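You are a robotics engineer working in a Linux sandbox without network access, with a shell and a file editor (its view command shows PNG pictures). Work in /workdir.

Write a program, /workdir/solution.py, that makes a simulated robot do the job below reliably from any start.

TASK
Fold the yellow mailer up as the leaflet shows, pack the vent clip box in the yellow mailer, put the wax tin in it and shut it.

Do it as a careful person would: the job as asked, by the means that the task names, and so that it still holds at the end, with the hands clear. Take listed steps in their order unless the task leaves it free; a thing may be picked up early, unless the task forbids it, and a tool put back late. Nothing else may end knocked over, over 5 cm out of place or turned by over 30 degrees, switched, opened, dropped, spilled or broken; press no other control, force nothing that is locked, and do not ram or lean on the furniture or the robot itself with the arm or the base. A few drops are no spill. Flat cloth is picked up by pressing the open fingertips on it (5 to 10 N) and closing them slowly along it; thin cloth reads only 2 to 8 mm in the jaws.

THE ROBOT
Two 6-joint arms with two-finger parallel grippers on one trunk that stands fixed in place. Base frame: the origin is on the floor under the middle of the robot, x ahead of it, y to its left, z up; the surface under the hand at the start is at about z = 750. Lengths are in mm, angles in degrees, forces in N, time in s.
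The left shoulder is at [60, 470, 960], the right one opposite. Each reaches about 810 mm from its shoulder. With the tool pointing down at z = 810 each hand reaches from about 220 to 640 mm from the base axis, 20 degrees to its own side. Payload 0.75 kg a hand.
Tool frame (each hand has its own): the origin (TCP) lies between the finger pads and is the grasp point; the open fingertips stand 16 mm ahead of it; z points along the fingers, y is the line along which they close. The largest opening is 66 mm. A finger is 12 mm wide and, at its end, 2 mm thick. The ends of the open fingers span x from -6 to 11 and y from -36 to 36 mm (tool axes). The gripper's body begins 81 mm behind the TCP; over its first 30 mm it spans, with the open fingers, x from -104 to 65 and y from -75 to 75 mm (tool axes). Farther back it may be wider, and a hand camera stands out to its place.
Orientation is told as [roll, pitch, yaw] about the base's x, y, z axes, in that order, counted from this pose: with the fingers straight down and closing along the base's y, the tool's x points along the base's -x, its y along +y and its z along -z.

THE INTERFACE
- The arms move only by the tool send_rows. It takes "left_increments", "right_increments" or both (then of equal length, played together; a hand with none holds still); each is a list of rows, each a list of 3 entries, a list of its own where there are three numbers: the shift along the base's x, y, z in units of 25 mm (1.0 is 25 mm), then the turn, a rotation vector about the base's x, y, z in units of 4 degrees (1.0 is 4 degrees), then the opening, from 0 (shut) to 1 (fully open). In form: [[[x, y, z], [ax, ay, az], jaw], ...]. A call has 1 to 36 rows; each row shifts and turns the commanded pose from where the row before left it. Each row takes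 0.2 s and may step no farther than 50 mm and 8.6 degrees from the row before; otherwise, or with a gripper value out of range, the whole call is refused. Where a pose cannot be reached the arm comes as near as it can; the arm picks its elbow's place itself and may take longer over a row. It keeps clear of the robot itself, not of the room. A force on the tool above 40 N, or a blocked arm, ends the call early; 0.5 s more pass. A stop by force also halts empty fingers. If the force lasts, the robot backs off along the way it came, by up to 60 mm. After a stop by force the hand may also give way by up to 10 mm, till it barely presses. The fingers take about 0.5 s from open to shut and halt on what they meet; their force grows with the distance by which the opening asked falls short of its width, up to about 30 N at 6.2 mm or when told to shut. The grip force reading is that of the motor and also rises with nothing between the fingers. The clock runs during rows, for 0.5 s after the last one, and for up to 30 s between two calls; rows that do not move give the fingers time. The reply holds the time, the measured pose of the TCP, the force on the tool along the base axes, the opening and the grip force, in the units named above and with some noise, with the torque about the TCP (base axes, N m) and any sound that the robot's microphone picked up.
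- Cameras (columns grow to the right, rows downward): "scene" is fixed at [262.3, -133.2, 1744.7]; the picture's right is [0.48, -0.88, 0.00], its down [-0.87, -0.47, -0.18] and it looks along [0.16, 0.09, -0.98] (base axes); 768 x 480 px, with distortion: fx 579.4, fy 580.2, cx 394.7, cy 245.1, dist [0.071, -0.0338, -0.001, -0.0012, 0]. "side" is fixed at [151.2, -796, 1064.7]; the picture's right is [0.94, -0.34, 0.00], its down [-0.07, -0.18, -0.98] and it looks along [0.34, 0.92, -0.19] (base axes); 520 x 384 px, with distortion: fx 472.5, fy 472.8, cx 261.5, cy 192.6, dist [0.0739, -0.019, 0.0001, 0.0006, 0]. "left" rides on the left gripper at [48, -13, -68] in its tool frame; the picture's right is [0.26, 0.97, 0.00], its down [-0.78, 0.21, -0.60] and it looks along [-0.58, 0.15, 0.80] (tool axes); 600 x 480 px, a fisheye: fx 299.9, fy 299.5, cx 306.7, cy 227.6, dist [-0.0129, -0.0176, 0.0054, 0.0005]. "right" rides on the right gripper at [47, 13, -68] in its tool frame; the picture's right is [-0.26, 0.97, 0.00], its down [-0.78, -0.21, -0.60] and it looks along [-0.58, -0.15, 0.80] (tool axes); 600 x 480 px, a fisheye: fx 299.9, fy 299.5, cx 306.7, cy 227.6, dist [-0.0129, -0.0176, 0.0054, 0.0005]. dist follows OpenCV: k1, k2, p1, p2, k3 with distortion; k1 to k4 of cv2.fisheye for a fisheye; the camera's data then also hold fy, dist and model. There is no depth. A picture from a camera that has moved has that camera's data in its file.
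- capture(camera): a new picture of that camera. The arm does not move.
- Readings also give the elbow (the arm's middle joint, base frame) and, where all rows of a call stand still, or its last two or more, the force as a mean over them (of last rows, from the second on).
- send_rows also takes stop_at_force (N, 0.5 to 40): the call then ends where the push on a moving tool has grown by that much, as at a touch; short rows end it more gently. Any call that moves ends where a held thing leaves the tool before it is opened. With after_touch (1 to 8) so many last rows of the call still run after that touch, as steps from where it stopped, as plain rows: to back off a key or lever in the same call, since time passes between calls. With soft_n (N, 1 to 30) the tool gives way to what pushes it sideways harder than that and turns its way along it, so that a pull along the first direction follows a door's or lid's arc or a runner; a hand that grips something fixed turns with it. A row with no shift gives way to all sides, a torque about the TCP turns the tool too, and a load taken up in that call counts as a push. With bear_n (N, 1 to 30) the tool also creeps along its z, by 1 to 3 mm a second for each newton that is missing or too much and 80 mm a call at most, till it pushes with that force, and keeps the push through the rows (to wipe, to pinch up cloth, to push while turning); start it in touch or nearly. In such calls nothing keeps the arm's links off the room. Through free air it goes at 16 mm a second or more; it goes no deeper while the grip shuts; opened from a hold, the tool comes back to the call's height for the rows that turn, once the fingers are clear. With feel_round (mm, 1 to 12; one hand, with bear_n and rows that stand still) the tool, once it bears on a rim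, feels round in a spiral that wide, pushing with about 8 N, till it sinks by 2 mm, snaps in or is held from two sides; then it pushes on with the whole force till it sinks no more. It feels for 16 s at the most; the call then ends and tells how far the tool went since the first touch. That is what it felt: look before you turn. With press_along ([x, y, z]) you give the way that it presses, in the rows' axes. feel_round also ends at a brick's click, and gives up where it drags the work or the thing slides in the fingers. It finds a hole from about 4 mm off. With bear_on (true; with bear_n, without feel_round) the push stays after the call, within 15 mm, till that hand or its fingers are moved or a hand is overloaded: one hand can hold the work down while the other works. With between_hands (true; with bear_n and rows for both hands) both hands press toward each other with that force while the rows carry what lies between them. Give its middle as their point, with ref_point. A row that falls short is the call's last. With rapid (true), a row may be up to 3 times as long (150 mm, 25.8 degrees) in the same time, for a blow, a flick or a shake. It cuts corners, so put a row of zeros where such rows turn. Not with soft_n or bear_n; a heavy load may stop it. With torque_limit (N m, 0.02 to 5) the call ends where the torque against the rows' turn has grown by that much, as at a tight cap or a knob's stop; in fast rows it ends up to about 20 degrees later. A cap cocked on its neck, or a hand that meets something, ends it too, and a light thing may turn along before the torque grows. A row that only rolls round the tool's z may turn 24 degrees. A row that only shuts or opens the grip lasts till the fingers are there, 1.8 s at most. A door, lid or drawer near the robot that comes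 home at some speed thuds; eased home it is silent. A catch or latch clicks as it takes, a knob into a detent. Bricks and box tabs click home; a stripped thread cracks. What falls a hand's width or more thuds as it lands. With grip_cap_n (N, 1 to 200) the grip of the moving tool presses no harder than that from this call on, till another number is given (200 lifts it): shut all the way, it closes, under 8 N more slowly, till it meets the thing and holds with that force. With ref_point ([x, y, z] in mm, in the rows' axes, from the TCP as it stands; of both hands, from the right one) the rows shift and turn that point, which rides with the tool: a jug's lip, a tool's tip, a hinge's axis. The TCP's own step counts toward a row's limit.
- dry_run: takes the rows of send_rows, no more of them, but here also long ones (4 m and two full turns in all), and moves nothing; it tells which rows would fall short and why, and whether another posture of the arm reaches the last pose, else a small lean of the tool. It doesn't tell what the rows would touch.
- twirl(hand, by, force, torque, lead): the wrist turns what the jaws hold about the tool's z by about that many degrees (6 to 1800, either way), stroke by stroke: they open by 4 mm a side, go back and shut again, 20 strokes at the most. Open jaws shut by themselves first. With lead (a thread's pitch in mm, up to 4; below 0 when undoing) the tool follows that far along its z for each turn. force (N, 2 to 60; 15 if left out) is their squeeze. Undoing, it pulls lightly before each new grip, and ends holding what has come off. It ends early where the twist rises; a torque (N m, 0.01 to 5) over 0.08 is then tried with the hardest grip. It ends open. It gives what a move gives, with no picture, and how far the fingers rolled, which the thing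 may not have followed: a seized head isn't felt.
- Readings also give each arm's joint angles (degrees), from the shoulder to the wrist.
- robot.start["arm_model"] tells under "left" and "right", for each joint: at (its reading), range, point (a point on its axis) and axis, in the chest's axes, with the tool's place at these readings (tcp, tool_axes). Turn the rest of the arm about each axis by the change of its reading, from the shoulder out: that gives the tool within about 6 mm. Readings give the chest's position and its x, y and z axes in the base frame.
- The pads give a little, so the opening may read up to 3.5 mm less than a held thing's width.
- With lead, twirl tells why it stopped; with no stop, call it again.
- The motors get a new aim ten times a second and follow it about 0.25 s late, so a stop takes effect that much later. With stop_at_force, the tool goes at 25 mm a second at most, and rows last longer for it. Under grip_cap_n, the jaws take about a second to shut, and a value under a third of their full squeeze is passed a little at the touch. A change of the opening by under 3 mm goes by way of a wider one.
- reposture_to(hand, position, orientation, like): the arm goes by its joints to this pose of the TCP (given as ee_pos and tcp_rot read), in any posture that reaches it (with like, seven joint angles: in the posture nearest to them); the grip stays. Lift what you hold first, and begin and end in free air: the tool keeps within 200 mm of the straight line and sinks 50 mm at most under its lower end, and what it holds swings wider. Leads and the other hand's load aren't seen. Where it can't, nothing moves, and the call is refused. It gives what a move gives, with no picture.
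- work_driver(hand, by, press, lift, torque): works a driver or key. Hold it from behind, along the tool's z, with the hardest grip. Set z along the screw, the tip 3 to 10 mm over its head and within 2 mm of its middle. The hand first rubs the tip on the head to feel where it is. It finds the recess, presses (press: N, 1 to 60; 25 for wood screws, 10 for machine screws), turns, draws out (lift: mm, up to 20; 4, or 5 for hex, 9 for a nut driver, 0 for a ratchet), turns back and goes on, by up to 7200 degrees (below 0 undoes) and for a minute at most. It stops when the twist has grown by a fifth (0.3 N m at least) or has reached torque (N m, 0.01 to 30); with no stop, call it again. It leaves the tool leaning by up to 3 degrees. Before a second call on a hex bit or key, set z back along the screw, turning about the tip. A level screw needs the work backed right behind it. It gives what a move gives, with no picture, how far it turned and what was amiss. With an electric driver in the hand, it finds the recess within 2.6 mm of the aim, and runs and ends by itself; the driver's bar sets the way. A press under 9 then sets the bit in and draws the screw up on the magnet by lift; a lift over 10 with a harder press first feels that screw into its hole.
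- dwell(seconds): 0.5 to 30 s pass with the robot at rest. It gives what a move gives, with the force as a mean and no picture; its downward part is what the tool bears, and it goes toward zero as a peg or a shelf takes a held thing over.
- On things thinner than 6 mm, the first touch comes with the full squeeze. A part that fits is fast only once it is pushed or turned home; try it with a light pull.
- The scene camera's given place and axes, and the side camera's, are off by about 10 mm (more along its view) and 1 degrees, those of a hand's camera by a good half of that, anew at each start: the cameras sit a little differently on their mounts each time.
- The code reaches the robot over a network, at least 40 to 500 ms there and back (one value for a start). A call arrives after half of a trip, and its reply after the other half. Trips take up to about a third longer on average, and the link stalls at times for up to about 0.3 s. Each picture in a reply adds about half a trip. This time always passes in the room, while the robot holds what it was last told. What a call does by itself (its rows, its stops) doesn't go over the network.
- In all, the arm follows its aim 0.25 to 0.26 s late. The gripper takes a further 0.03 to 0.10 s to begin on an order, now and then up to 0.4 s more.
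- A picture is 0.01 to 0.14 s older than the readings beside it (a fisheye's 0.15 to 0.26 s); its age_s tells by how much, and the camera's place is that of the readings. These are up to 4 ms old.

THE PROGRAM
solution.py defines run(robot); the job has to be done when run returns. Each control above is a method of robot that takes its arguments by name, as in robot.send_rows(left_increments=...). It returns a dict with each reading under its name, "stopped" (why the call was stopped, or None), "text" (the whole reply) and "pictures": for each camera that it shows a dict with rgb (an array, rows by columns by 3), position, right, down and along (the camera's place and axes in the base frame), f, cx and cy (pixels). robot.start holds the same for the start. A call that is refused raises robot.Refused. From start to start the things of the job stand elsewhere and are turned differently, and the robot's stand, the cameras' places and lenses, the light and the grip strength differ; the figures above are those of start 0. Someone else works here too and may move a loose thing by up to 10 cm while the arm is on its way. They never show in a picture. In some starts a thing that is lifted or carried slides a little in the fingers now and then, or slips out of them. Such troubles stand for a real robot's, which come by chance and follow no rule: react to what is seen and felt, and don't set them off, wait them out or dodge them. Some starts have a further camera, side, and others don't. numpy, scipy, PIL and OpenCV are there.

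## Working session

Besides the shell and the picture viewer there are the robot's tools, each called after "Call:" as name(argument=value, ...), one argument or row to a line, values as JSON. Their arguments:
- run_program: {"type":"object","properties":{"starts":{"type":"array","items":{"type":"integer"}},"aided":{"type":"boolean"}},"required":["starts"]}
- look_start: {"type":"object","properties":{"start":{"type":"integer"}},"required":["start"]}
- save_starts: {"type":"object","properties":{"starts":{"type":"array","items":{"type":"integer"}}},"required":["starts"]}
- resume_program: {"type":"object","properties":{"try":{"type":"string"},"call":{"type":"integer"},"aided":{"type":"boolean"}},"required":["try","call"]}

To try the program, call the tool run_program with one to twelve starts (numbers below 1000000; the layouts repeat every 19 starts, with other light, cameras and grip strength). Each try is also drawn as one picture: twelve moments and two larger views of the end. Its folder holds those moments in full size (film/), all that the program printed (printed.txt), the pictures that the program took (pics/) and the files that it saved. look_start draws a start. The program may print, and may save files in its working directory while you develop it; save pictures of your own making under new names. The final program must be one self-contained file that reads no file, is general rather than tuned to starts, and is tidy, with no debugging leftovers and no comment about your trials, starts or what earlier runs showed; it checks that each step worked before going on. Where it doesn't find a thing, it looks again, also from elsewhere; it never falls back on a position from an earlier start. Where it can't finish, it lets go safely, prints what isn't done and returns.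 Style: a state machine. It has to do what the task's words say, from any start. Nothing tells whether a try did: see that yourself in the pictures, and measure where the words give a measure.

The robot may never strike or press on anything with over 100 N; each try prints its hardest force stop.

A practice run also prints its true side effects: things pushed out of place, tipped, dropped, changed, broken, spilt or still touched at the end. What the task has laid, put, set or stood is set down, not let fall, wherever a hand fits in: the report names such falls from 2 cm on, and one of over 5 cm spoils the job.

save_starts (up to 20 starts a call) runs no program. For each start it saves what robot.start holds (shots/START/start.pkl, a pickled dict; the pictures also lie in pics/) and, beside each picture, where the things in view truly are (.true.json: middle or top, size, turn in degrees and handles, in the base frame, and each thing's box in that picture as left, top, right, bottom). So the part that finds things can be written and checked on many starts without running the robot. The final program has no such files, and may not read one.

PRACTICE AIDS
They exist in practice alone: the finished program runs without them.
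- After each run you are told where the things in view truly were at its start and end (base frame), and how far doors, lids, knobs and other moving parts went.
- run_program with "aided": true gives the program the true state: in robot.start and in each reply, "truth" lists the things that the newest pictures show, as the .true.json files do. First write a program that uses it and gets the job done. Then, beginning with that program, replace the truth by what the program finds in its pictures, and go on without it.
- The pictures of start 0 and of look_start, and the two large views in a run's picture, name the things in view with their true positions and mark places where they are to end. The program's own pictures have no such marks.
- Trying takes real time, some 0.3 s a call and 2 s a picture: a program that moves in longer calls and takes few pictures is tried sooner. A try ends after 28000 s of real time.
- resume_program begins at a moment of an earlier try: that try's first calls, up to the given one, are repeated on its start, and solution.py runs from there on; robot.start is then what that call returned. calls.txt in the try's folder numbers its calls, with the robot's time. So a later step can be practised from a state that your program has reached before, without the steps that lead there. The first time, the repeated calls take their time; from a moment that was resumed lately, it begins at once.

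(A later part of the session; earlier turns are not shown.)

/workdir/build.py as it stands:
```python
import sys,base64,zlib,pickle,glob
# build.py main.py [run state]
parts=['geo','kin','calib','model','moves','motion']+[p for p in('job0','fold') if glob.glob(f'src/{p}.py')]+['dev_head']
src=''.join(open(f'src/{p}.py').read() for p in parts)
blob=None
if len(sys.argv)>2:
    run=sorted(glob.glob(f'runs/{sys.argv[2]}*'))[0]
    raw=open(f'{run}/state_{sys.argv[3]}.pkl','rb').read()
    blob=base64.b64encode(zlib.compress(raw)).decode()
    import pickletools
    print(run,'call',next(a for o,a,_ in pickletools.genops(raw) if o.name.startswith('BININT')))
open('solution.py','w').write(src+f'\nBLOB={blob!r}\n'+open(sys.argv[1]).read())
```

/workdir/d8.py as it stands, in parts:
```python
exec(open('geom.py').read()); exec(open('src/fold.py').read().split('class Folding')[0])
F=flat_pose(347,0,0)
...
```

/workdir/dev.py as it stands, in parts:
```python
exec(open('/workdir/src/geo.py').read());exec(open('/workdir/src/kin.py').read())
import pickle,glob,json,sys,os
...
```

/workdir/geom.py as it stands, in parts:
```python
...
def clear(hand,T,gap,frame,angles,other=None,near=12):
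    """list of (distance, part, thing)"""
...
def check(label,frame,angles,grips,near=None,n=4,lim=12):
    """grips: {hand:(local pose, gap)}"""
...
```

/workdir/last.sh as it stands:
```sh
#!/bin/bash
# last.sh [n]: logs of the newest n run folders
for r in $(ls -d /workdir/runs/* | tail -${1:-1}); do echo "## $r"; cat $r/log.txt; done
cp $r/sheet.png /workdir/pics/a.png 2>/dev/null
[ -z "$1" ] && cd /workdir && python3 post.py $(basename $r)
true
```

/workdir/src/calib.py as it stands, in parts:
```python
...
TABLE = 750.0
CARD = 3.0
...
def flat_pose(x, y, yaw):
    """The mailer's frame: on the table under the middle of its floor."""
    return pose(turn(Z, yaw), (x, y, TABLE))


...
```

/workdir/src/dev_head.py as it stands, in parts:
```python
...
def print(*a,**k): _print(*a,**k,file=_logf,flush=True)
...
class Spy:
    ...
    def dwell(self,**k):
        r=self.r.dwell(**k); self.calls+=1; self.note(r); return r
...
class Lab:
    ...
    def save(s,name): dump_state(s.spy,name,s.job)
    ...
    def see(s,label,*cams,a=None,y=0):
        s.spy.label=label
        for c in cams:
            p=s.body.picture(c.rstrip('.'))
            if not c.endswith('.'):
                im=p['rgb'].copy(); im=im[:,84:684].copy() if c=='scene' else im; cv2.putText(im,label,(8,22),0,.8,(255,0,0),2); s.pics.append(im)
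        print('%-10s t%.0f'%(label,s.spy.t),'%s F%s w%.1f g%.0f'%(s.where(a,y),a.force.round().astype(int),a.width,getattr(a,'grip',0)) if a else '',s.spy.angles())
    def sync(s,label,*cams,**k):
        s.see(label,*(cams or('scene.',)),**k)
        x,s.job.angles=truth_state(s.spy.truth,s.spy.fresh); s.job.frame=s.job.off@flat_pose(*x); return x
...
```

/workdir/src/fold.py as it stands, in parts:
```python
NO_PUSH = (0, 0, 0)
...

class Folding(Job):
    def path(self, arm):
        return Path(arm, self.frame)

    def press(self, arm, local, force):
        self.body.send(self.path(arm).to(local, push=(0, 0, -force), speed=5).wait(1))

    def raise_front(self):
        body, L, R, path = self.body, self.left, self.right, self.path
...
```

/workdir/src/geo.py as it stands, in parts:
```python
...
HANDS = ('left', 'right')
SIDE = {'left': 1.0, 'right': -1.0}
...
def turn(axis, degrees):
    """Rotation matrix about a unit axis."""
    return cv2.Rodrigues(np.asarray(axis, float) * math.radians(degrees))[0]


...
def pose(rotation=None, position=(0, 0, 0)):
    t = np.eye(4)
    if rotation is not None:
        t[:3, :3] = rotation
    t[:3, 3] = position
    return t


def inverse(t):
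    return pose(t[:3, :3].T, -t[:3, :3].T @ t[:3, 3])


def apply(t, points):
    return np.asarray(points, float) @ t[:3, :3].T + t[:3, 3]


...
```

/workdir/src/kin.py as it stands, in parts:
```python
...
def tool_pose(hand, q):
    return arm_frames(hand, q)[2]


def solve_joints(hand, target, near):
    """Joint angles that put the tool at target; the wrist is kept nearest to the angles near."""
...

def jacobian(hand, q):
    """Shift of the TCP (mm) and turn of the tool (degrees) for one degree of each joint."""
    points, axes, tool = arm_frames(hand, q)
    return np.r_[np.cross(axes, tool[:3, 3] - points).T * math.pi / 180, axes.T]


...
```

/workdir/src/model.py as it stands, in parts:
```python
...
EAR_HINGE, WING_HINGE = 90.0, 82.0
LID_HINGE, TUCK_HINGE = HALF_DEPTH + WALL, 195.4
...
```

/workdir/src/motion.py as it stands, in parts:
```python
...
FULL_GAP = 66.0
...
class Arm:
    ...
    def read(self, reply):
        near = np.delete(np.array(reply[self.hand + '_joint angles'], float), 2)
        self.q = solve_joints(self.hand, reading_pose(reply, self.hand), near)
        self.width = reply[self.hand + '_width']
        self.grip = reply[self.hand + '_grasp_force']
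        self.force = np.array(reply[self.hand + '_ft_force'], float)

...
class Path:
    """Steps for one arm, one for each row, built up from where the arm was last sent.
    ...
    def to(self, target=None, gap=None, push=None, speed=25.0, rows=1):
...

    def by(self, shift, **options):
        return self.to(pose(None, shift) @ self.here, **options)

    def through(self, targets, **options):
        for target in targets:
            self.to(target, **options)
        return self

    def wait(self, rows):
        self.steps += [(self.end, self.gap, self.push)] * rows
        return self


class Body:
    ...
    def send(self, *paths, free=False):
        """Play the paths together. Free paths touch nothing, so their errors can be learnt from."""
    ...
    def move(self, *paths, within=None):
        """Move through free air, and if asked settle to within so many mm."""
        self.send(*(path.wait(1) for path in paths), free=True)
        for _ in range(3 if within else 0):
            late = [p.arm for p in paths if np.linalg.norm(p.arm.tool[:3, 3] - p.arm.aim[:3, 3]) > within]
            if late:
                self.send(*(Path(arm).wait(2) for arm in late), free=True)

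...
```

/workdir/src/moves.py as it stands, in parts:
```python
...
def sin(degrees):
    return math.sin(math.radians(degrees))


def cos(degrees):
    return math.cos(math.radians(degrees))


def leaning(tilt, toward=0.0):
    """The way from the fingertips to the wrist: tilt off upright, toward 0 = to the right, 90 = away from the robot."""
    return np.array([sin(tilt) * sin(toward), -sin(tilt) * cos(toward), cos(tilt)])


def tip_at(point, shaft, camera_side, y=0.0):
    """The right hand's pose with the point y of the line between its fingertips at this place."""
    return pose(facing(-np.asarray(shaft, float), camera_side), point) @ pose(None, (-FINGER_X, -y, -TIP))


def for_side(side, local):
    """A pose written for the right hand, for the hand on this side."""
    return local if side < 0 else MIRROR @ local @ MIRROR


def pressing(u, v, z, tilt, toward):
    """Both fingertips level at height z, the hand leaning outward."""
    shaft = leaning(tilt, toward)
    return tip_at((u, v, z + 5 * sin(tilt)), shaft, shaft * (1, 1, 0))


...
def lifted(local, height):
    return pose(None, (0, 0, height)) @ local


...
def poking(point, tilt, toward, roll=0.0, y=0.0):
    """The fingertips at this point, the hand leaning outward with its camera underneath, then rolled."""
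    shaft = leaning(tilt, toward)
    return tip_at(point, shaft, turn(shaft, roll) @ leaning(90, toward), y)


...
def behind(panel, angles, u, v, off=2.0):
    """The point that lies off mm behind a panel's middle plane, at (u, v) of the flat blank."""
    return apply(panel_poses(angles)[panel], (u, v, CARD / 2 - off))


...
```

View /workdir/pics/a.png

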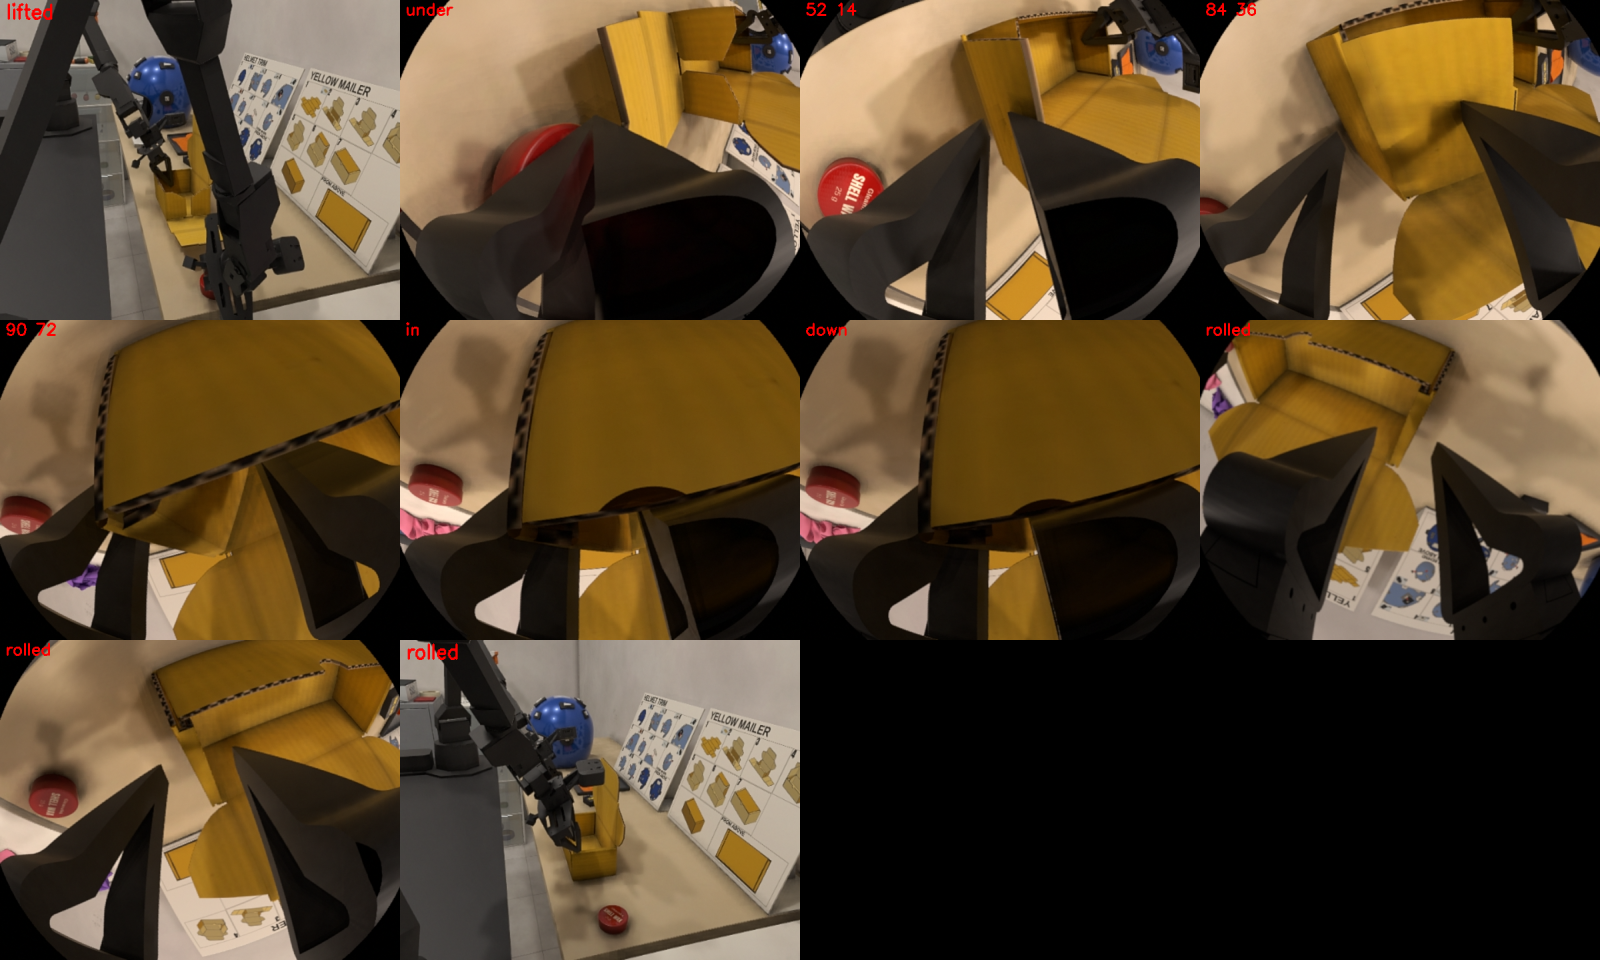

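```bash
cd /workdir; python3 - <<'EOF'
s=open('src/kin.py').read()
s=s.replace("def jacobian(hand, q):",'''def usual_joints(hand, target):
    """Joint angles for target with the wrist bent the way it is at the start."""
    q = solve_joints(hand, target, np.zeros(6))
    if q[4] < 0:
        q = q * (1, 1, 1, 1, -1, 1) + (0, 0, 0, 180, 0, 180)
    return (q + 180) % 360 - 180


def jacobian(hand, q):''')
open('src/kin.py','w').write(s)
s=open('src/motion.py').read()
s=s.replace("    def by(self, shift, **options):",'''    def swing(self, target, gap=None):
        """Go to a pose joint by joint, so that the wrist turns the way that its range allows."""
        hand, bias = self.arm.hand, self.arm.bias
        first, last = usual_joints(hand, self.end), usual_joints(hand, self.frame @ target @ self.flip)
        poses = [tool_pose(hand, q) for q in np.linspace(first, last, int(np.abs(last - first).max() / 5) + 2)[1:]]
        self.to(gap=gap, push=(0, 0, 0))
        return self.through([inverse(self.frame) @ p @ self.flip for p in poses])

    def by(self, shift, **options):''').replace("hand, bias = self.arm.hand, self.arm.bias\n        first","hand = self.arm.hand\n        first")
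open('src/motion.py','w').write(s)
s=open('src/fold.py').read()
s=s.replace("class Folding(Job):",'''def on_strip():
    """Both fingertips on top of a side wall."""
    return pressing(-2, -88, 61, 32, 0)


def at_wing(angle, toward, gap, back=88, e=32):
    """The near fingertip behind a lid wing; the far finger passes behind the lid."""
    angles = {'back': back, 'right wing': angle}
    point = behind('right wing', angles, LID_HINGE + 50, -WING_HINGE - e, 2.2)
    return poking(point, 66, toward, 0, gap / 2 + 0.7)


def at_tuck(lid, tuck, lean, d, back=88, v=0, off=3.0):
    """The shut fingertips on the tuck's outside, d mm from its crease; the hand leans toward the robot."""
    point = behind('tuck', {'back': back, 'lid': lid, 'tuck': tuck}, TUCK_HINGE + d, v, off)
    shaft = turn(Y, -lean) @ leaning(32, 0)
    return tip_at(point, shaft, -Y)


def packing(point, along):
    """The fingertips at this point, the hand leaning back from the way that its camera faces."""
    return tip_at(point, Z * cos(17) - np.asarray(along) * sin(17), along)


class Folding(Job):''')
open('src/fold.py','w').write(s)
EOF
cat > d9.py <<'EOF'
exec(open('geom.py').read()); exec(open('src/fold.py').read().split('class Folding')[0])
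F=flat_pose(352,0,0); A={'front':88,'back':88}
for h in HANDS: A.update({h+' '+k:90 for k in('front ear','back ear','outer','top','inner')})
def c(label,ang,T,g,h='right',other=None):
    G={h:(for_side(SIDE[h],T),g)}
    if other is not None: o=[x for x in HANDS if x!=h][0]; G[o]=(for_side(SIDE[o],other),50)
    return check(label,F,{**A,**ang},G,{k:usual_joints(k,F@v[0]) for k,v in G.items()},n=4,lim=15)
for z in(9,40,80): c('pack%d'%z,{},packing((3,-30,z),X),59)
c('strip',{},on_strip(),50); c('strip',{'lid':40,'right wing':89},on_strip(),50)
for w,t,g in((0,42,10),(30,35,14),(60,25,30),(90,14,40),(120,8,34),(140,6,26),(152,5,19)):
    T=at_wing(w,t,g); print('   tips',apply(T,[(3.5,g/2,16),(3.5,-g/2,16)]).round().tolist()); c('wing%d'%w,{'right wing':w},T,g)
W={'left wing':89,'right wing':89}; ims=[]
for l,t,lean,d in((0,0,-35,40),(35,10,-15,40),(55,25,0,38),(62,45,10,36),(58,70,25,33),(50,95,35,30),(48,115,42,28),(60,112,45,27),(67,106,48,26)):
    ims.append(c('t%d %d'%(l,t),{**W,'lid':l,'tuck':t},at_tuck(l,t,lean,d),0,'left',on_strip()))
EOF
python3 d9.py | grep -v " r q\[.*right outer.*xx"; python3 -c "
import json;print([ (t['name'],t.get('size'),t.get('yaw')) for t in json.load(open('/workdir/shots/14/pics/000_scene.true.json')) if 'vent' in t['name'] or 'tin' in t['name']])" 2>&1 | tail -1
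```

```text
pack9     r q[  63   44   81  -20   49 -105] | f+-right top[ -40 -159] -1; f+-right inner[ -40 -159] -1; f+-right front ear[-103  -95] 2; f+-floor[ -2 -63] 4
pack40    r q[  63   40   81  -19   52 -107] | cube-lid[174 -64] 9; f+-right inner[ -33 -159] 11; f+-right top[ -33 -159] 11; f+-right front ear[-103 -103] 14
pack80    r q[  63   36   80  -18   57 -109] | cube-tuck[213 -65] 10
strip     r q[ 43  25 109  47  32 -85] | f-b-right wing[ 167 -132] -4; f--right wing[ 162 -132] -3; f+-right top[ -28 -153] -1; f--right top[  24 -153] -1
strip     r q[ 43  25 109  47  32 -85] | f+-right top[ -28 -153] -1; f--right top[  24 -153] -1; f+-right outer[ -28 -152] -0; f--right outer[  22 -152] -0
   tips [[53.0, -114.0, 111.0], [60.0, -107.0, 111.0]]
wing0     r q[  24   50   71   60   92 -125] | f+-right wing[ 161 -114] -1; f--right wing[ 161 -104] 4
   tips [[37.0, -110.0, 111.0], [48.0, -102.0, 111.0]]
wing30    r q[  24   44   83   65   84 -128] | f+-right wing[ 159 -114] -1; f--right wing[ 161 -102] 3; f--lid[168 -82] 13
   tips [[24.0, -100.0, 112.0], [52.0, -87.0, 112.0]]
wing60    r q[  26   39   93   72   74 -130] | f+-right wing[ 159 -114] -1; f--right wing[161 -84] 1; f--lid[162 -82] 1
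   tips [[19.0, -84.0, 112.0], [58.0, -74.0, 112.0]]
wing90    r q[  28   35  101   82   63 -132] | f+-right wing[ 159 -114] -1; f--lid[162 -68] 4; f--right wing[144 -82] 8
   tips [[22.0, -68.0, 112.0], [56.0, -63.0, 112.0]]
wing120   r q[  30   34  105   89   58 -133] | f+-right wing[ 159 -114] -1; f--lid[160 -58] 3; f--right wing[146 -82] 8; f--tuck[195 -77] 13
   tips [[29.0, -59.0, 111.0], [55.0, -56.0, 111.0]]
wing140   r q[  32   34  105   92   56 -133] | f+-right wing[ 157 -114] -0; f--lid[160 -52] 2; f--right wing[148 -82] 7; f--tuck[195 -77] 9
   tips [[34.0, -55.0, 111.0], [53.0, -53.0, 111.0]]
wing152   r q[  32   34  105   93   55 -133] | f+-right wing[ 159 -116] -1; f--lid[160 -50] 0; f--right wing[150 -82] 6; f--tuck[195 -77] 6
t0 0      l q[ 38  54  35  46  94 -39] | f--tuck[235   5] -1; f+-tuck[233   3] -0
t0 0      r q[ 43  25 109  47  32 -85] | f+-right top[ -28 -153] -1; f--right top[  24 -153] -1; f+-right outer[ -28 -152] -0; f--right outer[  22 -152] -0
t35 10    l q[ 49  28  81  37  59 -53] | f--tuck[235   3] -1; f+-tuck[233   3] -0
t35 10    r q[ 43  25 109  47  32 -85] | f+-right top[ -28 -153] -1; f--right top[  24 -153] -1; f+-right outer[ -28 -152] -0; f--right outer[  22 -152] -0
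t55 25    l q[ 57  22  98  30  35 -54] | f+-tuck[233   3] -1; f--tuck[233   3] -1
t55 25    r q[ 43  25 109  47  32 -85] | f+-right top[ -28 -153] -1; f--right top[  24 -153] -1; f+-right outer[ -28 -152] -0; f--right outer[  22 -152] -0
t62 45    l q[ 61  23 105  20  21 -48] | f+-tuck[231   3] -1; f--tuck[231   3] -1
t62 45    r q[ 43  25 109  47  32 -85] | f+-right top[ -28 -153] -1; f--right top[  24 -153] -1; f+-right outer[ -28 -152] -0; f--right outer[  22 -152] -0
t58 70    l q[ 66  23 110 -38  10   4] | f+-tuck[227   3] -1; f--tuck[229   3] -1
t58 70    r q[ 43  25 109  47  32 -85] | f+-right top[ -28 -153] -1; f--right top[  24 -153] -1; f+-right outer[ -28 -152] -0; f--right outer[  22 -152] -0
t50 95    l q[ 68  24 111 -86  14  47] | f+-tuck[225   3] -1; f--tuck[225   3] -1
t50 95    r q[ 43  25 109  47  32 -85] | f+-right top[ -28 -153] -1; f--right top[  24 -153] -1; f+-right wing[ 165 -128] -0; f+-right outer[ -28 -152] -0
t48 115   l q[  69   25  112 -105   20   63] | f+-tuck[223   3] -1; f--tuck[223   3] -0; f+-lid[195  34] 11
t48 115   r q[ 43  25 109  47  32 -85] | f+-right top[ -28 -153] -1; f--right top[  24 -153] -1; f+-right wing[ 165 -132] -1; f+-right outer[ -28 -152] -0
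t60 112   l q[  71   28  114 -114   25   72] | f+-tuck[221   5] -1; f--tuck[223   3] -1; f+-lid[195  32] 9
t60 112   r q[ 43  25 109  47  32 -85] | f+-right top[ -28 -153] -1; f--right top[  24 -153] -1; f+-right outer[ -28 -152] -0; f--right outer[  22 -152] -0
t67 106   l q[  72   30  114 -118   30   77] | f+-tuck[221   3] -1; f--tuck[223   3] -0; rail-stand 6; f+-lid[195  32] 9
t67 106   r q[ 43  25 109  47  32 -85] | f+-right top[ -28 -153] -1; f--right top[  24 -153] -1; f+-right outer[ -28 -152] -0; f--right outer[  22 -152] -0
TypeError: string indices must be integers, not 'str'
```

```bash
cd /workdir; python3 - <<'EOF'
s=open('src/fold.py').read()
s=s.replace('''def on_strip():
    """Both fingertips on top of a side wall."""
    return pressing(-2, -88, 61, 32, 0)''','''def on_strip(v):
    """Both fingertips on top of a side wall."""
    return pressing(-11, v, 61, 30, 0)''')
s=s.replace("back=88, v=0, off=3.0","back=88, v=-10, off=3.0").replace("shaft = turn(Y, -lean) @ leaning(32, 0)","shaft = turn(Y, -lean) @ leaning(20 - lean / 3, 0)")
open('src/fold.py','w').write(s)
s=open('d9.py').read()
s=s[:s.index('for z in')].replace(",50)\n",",46)\n")+'''c('strip',{},on_strip(-88),46); c('strip',{'lid':50,'right wing':89},on_strip(-92),46)
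W={'left wing':89,'right wing':89}; ims=[]
for l,t,lean,d in((0,0,-30,40),(35,10,-15,40),(55,25,0,38),(62,45,10,36),(58,70,20,33),(50,95,26,30),(48,115,28,28),(60,112,30,27),(67,106,32,26)):
    T=at_tuck(l,t,lean,d)
    c('t%d %d'%(l,t),{**W,'lid':l,'tuck':t},T,0,'left')
    print('       ',fmt([x for x in clear('left',F@for_side(1,T),0,flat_pose(2000,0,0),{},('right',F@on_strip(-92),46),40) if 'other' in x[2]],2))
'''
open('d9.py','w').write(s)
EOF
python3 d9.py; python3 -c "
import json;d=json.load(open('/workdir/shots/14/pics/000_scene.true.json'));d=d['things'] if isinstance(d,dict) and 'things' in d else d;print([t for t in d if 'vent' in t['name'] or 'tin' in t['name']])" 2>&1 | tail -1
```

```text
strip     r q[ 45  24 109  43  32 -80] | f+-right top[ -34 -153] -1; f--right top[  12 -153] -1; f+-right outer[ -36 -152] -1; f--right outer[  12 -152] -1
strip     r q[ 44  24 110  43  32 -80] | f+-right outer[ -36 -152] 0; f+-right top[ -32 -152] 0; f--right outer[  10 -152] 0; f--right top[  14 -152] 0
t0 0      l q[ 39  50  41  41  91 -43] | f--tuck[247  25] -1; f+-tuck[233  13] -0
        
t35 10    l q[ 50  30  76  30  66 -48] | f--tuck[235  13] -1; f+-tuck[235  13] -0
        
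t55 25    l q[ 59  25  90  14  48 -38] | f+-tuck[233  15] -0; f--tuck[233  15] -0
        d405-other d405 20
t62 45    l q[ 65  26  94  -2  41 -25] | f+-tuck[229  15] -0; f--tuck[231  15] -0
        d405-other d405 30; d405-other mount 40
t58 70    l q[ 68  27  95 -20  40 -11] | f+-tuck[227  15] -0; f--tuck[227  15] 0
        rail-other d405 34; f+b-other d405 39
t50 95    l q[ 69  28  93 -30  42  -4] | f+-tuck[225  15] 0; f--tuck[225  15] 0
        rail-other d405 32; d405-other d405 34
t48 115   l q[ 69  29  92 -33  42  -2] | f+-tuck[223  15] -0; f--tuck[223  13] 0; f+-lid[195  34] 10
        d405-other d405 27; rail-other d405 28
t60 112   l q[ 71  31  94 -38  41   4] | f+-tuck[221  15] -0; f--tuck[223  15] 0; f+-lid[195  31] 7
        d405-other f+ 31; rail-other d405 31
t67 106   l q[ 72  32  95 -43  41   9] | f+-tuck[221  15] -0; f--tuck[221  11] 0; f+-lid[195  31] 7; f--front[-105   27] 12
        d405-other f+ 28; rail-other d405 33
[{'name': 'vent clip box', 'centre': [470.0, 282.0, 758.0], 'size': [70.0, 46.0, 17.0], 'yaw': 16.0, 'tilt': 0, 'foot_top_z': [750.0, 767.0], 'box': [197, 283, 232, 322]}, {'name': 'wax tin', 'centre': [354.0, -222.0, 758.0], 'size': [54.0, 54.0, 17.0], 'yaw': -72.0, 'tilt': 0, 'foot_top_z': [750.0, 767.0], 'box': [466, 226, 490, 248]}]
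```

```bash
cd /workdir; cat >> src/fold.py <<'EOF'

    def pack(self, arm, place, along, width, v):
        """Carry the thing at this place, lying along this line, into the mailer."""
        body, path = self.body, self.path
        options = [packing(np.r_[place, TABLE + 7], way) for way in along]
        goal = usual_joints(arm.hand, path(arm).to(packing((3, v, 40), X)).end)
        pick = min(options, key=lambda p: np.abs(usual_joints(arm.hand, p) - goal)[3:].sum())
        print('pick', usual_joints(arm.hand, pick), goal)
        body.move(Path(arm).by((0, 0, 60)).swing(lifted(pick, 140), gap=FULL_GAP).to(lifted(pick, 35)), within=1.5)
        self.see('over', arm.hand, a=arm)
        body.move(Path(arm).to(pick, speed=8))
        body.send(Path(arm).to(gap=0, rows=4).wait(2))
        self.see('held', arm.hand+'.', a=arm)
        put = packing((3, v, CARD + 8), X)
        body.move(Path(arm).by((0, 0, 120), speed=15))
        body.move(path(arm).swing(pose(None, (-25, -40, 125)) @ put).to(lifted(put, 75)), within=1.5)
        self.see('above', arm.hand, a=arm)
        body.move(path(arm).to(lifted(put, 10), speed=8), within=1.5)
        body.send(path(arm).to(put, push=(0, 0, -2), speed=3).wait(1).to(gap=width + 5, push=NO_PUSH).wait(3))
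        self.see('put', arm.hand, a=arm)
        body.move(path(arm).to(lifted(put, 75), speed=10).by((-25, -60, 50)))

    def hold_strip(self, arm, v=-88):
        hold = on_strip(v)
        self.body.move(self.path(arm).swing(pose(None, (-10, -25, 60)) @ hold, gap=46).to(lifted(hold, 10), speed=12), within=1.5)
        self.press(arm, hold, 18)

    def fold_wing(self, arm):
        body, path = self.body, self.path
        start = at_wing(0, 42, 10)
        body.move(path(arm).swing(pose(None, (-10, -100, 15)) @ start, gap=10).by((35, 30, 0)).to(pose(None, (14, 0, 0)) @ start, speed=12), within=2)
        self.see('behind', arm.hand, a=arm)
        fold = path(arm)
        for angle, toward, gap in ((0, 42, 10), (30, 35, 14), (60, 25, 33), (90, 14, 42), (120, 8, 36), (140, 6, 27), (152, 5, 17)):
            fold.to(at_wing(angle, toward, gap), gap=gap, speed=6)
            if angle == 90: body.send(fold.wait(1)); self.see('w90', arm.hand, a=arm); fold = path(arm)
        body.send(fold.wait(2))
        self.see('w152', arm.hand, a=arm)
        body.robot.dwell(seconds=7)
        back = path(arm)
        for angle, toward, gap in ((140, 6, 28), (120, 8, 38), (90, 10, 46), (70, 10, 50)):
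            back.to(at_wing(angle, toward, gap), gap=gap, speed=10)
        body.move(back.by((0, -50, 15)))
EOF
cat > exp24.py <<'EOF'
def main(lab,body,L,R):
    job=lab.job; path=job.path; lab.sync('start','left.','right.')
    T=lab.spy.truth; b,t=T['vent clip box'],T['wax tin']
    body.move(path(R).by((-20,-100,40)),path(L).by((-20,-60,40)))
    a=turn(Z,b['yaw'])@X
    job.pack(L,apply(job.off,b['centre'])[:2],[a,-a],46,-30); lab.sync('packed','left.')
    job.pack(R,apply(job.off,t['centre'])[:2],[turn(Z,k)@X for k in range(0,360,20)],54,-26); lab.sync('packed','right','scene')
    print(T['vent clip box']['centre'],T['vent clip box']['yaw'],T['wax tin']['centre']); lab.save('packed')
    job.hold_strip(L); job.fold_wing(R); lab.sync('wing','right','side'); lab.save('wing1')
EOF
python3 build.py exp24.py 039 roll2
```

```text
runs/039_start14 call 183
```

Call:
resume_program(
  try="039_start14",
  call=183,
  aided=true,
)

```text
start 14: the program ran to its end; ended at 449 s after 19 calls; force stops 1, the hardest at 40 N; side effects: mailer left roll is still touched; clip box is still touched; picture: runs/040_start14/film.png
truly, at the start (base frame, mm): yellow mailer middle [370.0, 50.0, 751.0], turned -90.0 degrees; vent clip box middle [470.0, 282.0, 758.0], turned 16.0 degrees; yellow mailer inside top [374.0, 50.0, 753.0], turned -90.0 degrees; wax tin middle [354.0, -222.0, 758.0], turned -72.0 degrees; yellow mailer left inner wall middle [370.0, 238.0, 751.0], turned to -0.0 degrees (shut 90.0, open 0.0); yellow mailer left wall top middle [370.0, 206.0, 751.0], turned to -0.0 degrees (shut 90.0, open 0.0); yellow mailer left outer wall middle [370.0, 173.0, 751.0], turned to -0.0 degrees (shut 90.0, open 0.0); yellow mailer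 left front ear middle [296.0, 160.0, 751.0], turned to -0.0 degrees (shut 90.0, open 0.0); yellow mailer left back ear middle [445.0, 160.0, 751.0], turned to 0.0 degrees (shut 90.0, open 0.0); yellow mailer right front ear middle [296.0, -60.0, 751.0], turned to -0.0 degrees (shut 90.0, open 0.0); yellow mailer right outer wall middle [370.0, -73.0, 751.0], turned to -0.0 degrees (shut 90.0, open 0.0); yellow mailer right wall top middle [370.0, -106.0, 751.0], turned to -0.0 degrees (shut 90.0, open 0.0); pivot cap middle [315.0, 415.0, 756.0], turned -90.0 degrees; yellow mailer right inner wall middle [370.0, -138.0, 751.0], turned to -0.0 degrees (shut 90.0, open 0.0); yellow mailer front wall middle [294.0, 50.0, 751.0], turned to 0.0 degrees (shut 90.0, open 0.0); yellow mailer left lid wing middle [520.0, 153.0, 751.0], turned to 0.0 degrees (shut 90.0, open 0.0)
truly, at the end (base frame, mm): yellow mailer middle [340.0, -115.0, 752.0], turned -93.0 degrees; vent clip box middle [369.0, 2.0, 817.0], turned -2.0 degrees; yellow mailer inside top [344.0, -115.0, 753.0], turned -93.0 degrees; wax tin middle [353.0, -240.0, 758.0], turned -64.0 degrees; yellow mailer left wall top middle [345.0, -25.0, 811.0], turned to 84.0 degrees (shut 90.0, open 0.0); yellow mailer left outer wall middle [345.0, -22.0, 781.0], turned to 89.5 degrees (shut 90.0, open 0.0); yellow mailer left back ear middle [376.0, -27.0, 782.0], turned to 89.4 degrees (shut 90.0, open 0.0); yellow mailer left inner wall middle [345.0, -29.0, 783.0], turned to 95.2 degrees (shut 90.0, open 0.0); yellow mailer left lid wing middle [412.0, -16.0, 853.0], turned to -5.2 degrees (shut 90.0, open 0.0); yellow mailer left front ear middle [318.0, -23.0, 780.0], turned to 89.3 degrees (shut 90.0,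 open 0.0); yellow mailer right wall top middle [335.0, -205.0, 811.0], turned to 83.6 degrees (shut 90.0, open 0.0); yellow mailer right front ear middle [307.0, -203.0, 780.0], turned to 89.3 degrees (shut 90.0, open 0.0); yellow mailer right inner wall middle [335.0, -201.0, 783.0], turned to 95.6 degrees (shut 90.0, open 0.0); yellow mailer right lid wing middle [399.0, -222.0, 854.0], turned to 1.1 degrees (shut 90.0, open 0.0); yellow mailer right outer wall middle [335.0, -208.0, 781.0], turned to 89.5 degrees (shut 90.0, open 0.0); yellow mailer right back ear middle [366.0, -207.0, 782.0], turned to 89.3 degrees (shut 90.0, open 0.0)
truly, parts that move: yellow mailer left inner wall turns from 90 (shut) to 0 (open) degrees: -0 at the start, -0 to 98.8 on the way, 95.2 at the end; yellow mailer left wall top turns from 90 (shut) to 0 (open) degrees: -0 at the start, -0 to 86.8 on the way, 84 at the end; yellow mailer left outer wall turns from 90 (shut) to 0 (open) degrees: -0 at the start, -0 to 90.4 on the way, 89.5 at the end; yellow mailer left front ear turns from 90 (shut) to 0 (open) degrees: -0 at the start, -0 to 89.9 on the way, 89.3 at the end; yellow mailer left back ear turns from 90 (shut) to 0 (open) degrees: 0 at the start, 0 to 90.2 on the way, 89.4 at the end; yellow mailer right front ear turns from 90 (shut) to 0 (open) degrees: -0 at the start, -0 to 106.1 on the way, 89.3 at the end; yellow mailer right outer wall turns from 90 (shut) to 0 (open) degrees: -0 at the start, -0.3 to 90.4 on the way, 89.5 at the end; yellow mailer right wall top turns from 90 (shut) to 0 (open) degrees: -0 at the start, -0.1 to 99.1 on the way, 83.6 at the end
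```

```bash
cd /workdir; ./last.sh
```

```text
## /workdir/runs/040_start14
start      t0  M[357.1 -13.   -2.4] F? 87 B? 87 LFE 89 LBE 89 LO 90 LT 84 LI 95 RFE 89 RBE 89 RO 90 RT 84 RI 96
pick [  30.8   30.2  109.   -24.2   31.3 -113.5] [  62.5   42.2   77.1  -18.4   53.7 -109.2]
over       t428 [100.1 298.5  43. ] F[ 2 -1  3] w65.4 g0 M[357.2 -13.   -2.4] F 87 B? 87 LFE? 89 LBE 89 LO? 90 LT? 84 LI? 95 RFE 89 RBE 89 RO 90 RT 84 RI 96
held       t433 [ 99.5 298.1   2.8] F[2 0 1] w44.2 g33 M[357.2 -13.   -2.4] F 87 B? 87 LFE? 89 LBE 89 LO? 90 LT? 84 LI? 95 RFE 89 RBE 89 RO 90 RT 84 RI 96
above      t442 [ 3.4 30.4 87.2] F[-2  6  1] w44.2 g33 M[320.4 -97.   -1.2  14.2  -0.   17.8] F? 86 B? 88 LFE 89 LBE 89 LO 90 LT 84 LI 95 RFE 89 RBE 89 RO 90 RT 84 RI 96
   ! 198 stopped in row 10 (left hand): the force on the tool passed its limit at 40 N (the readings are from after the stop); the commanded pose is now the measured one
TROUBLE a move ended early (stopped in row 10 (left hand): the force on the tool passed its limit at 40 N (the readings are from after the stop); the commanded pose is now the measured one)
trouble    t446  M[ 339.8 -115.    -3.2] F? 87 B? 81 LID? -3 LFE 89 LBE 89 LO 90 LT 84 LI 95 LW -6 RFE 89 RBE 89 RO 90 RT 84 RI 96
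```

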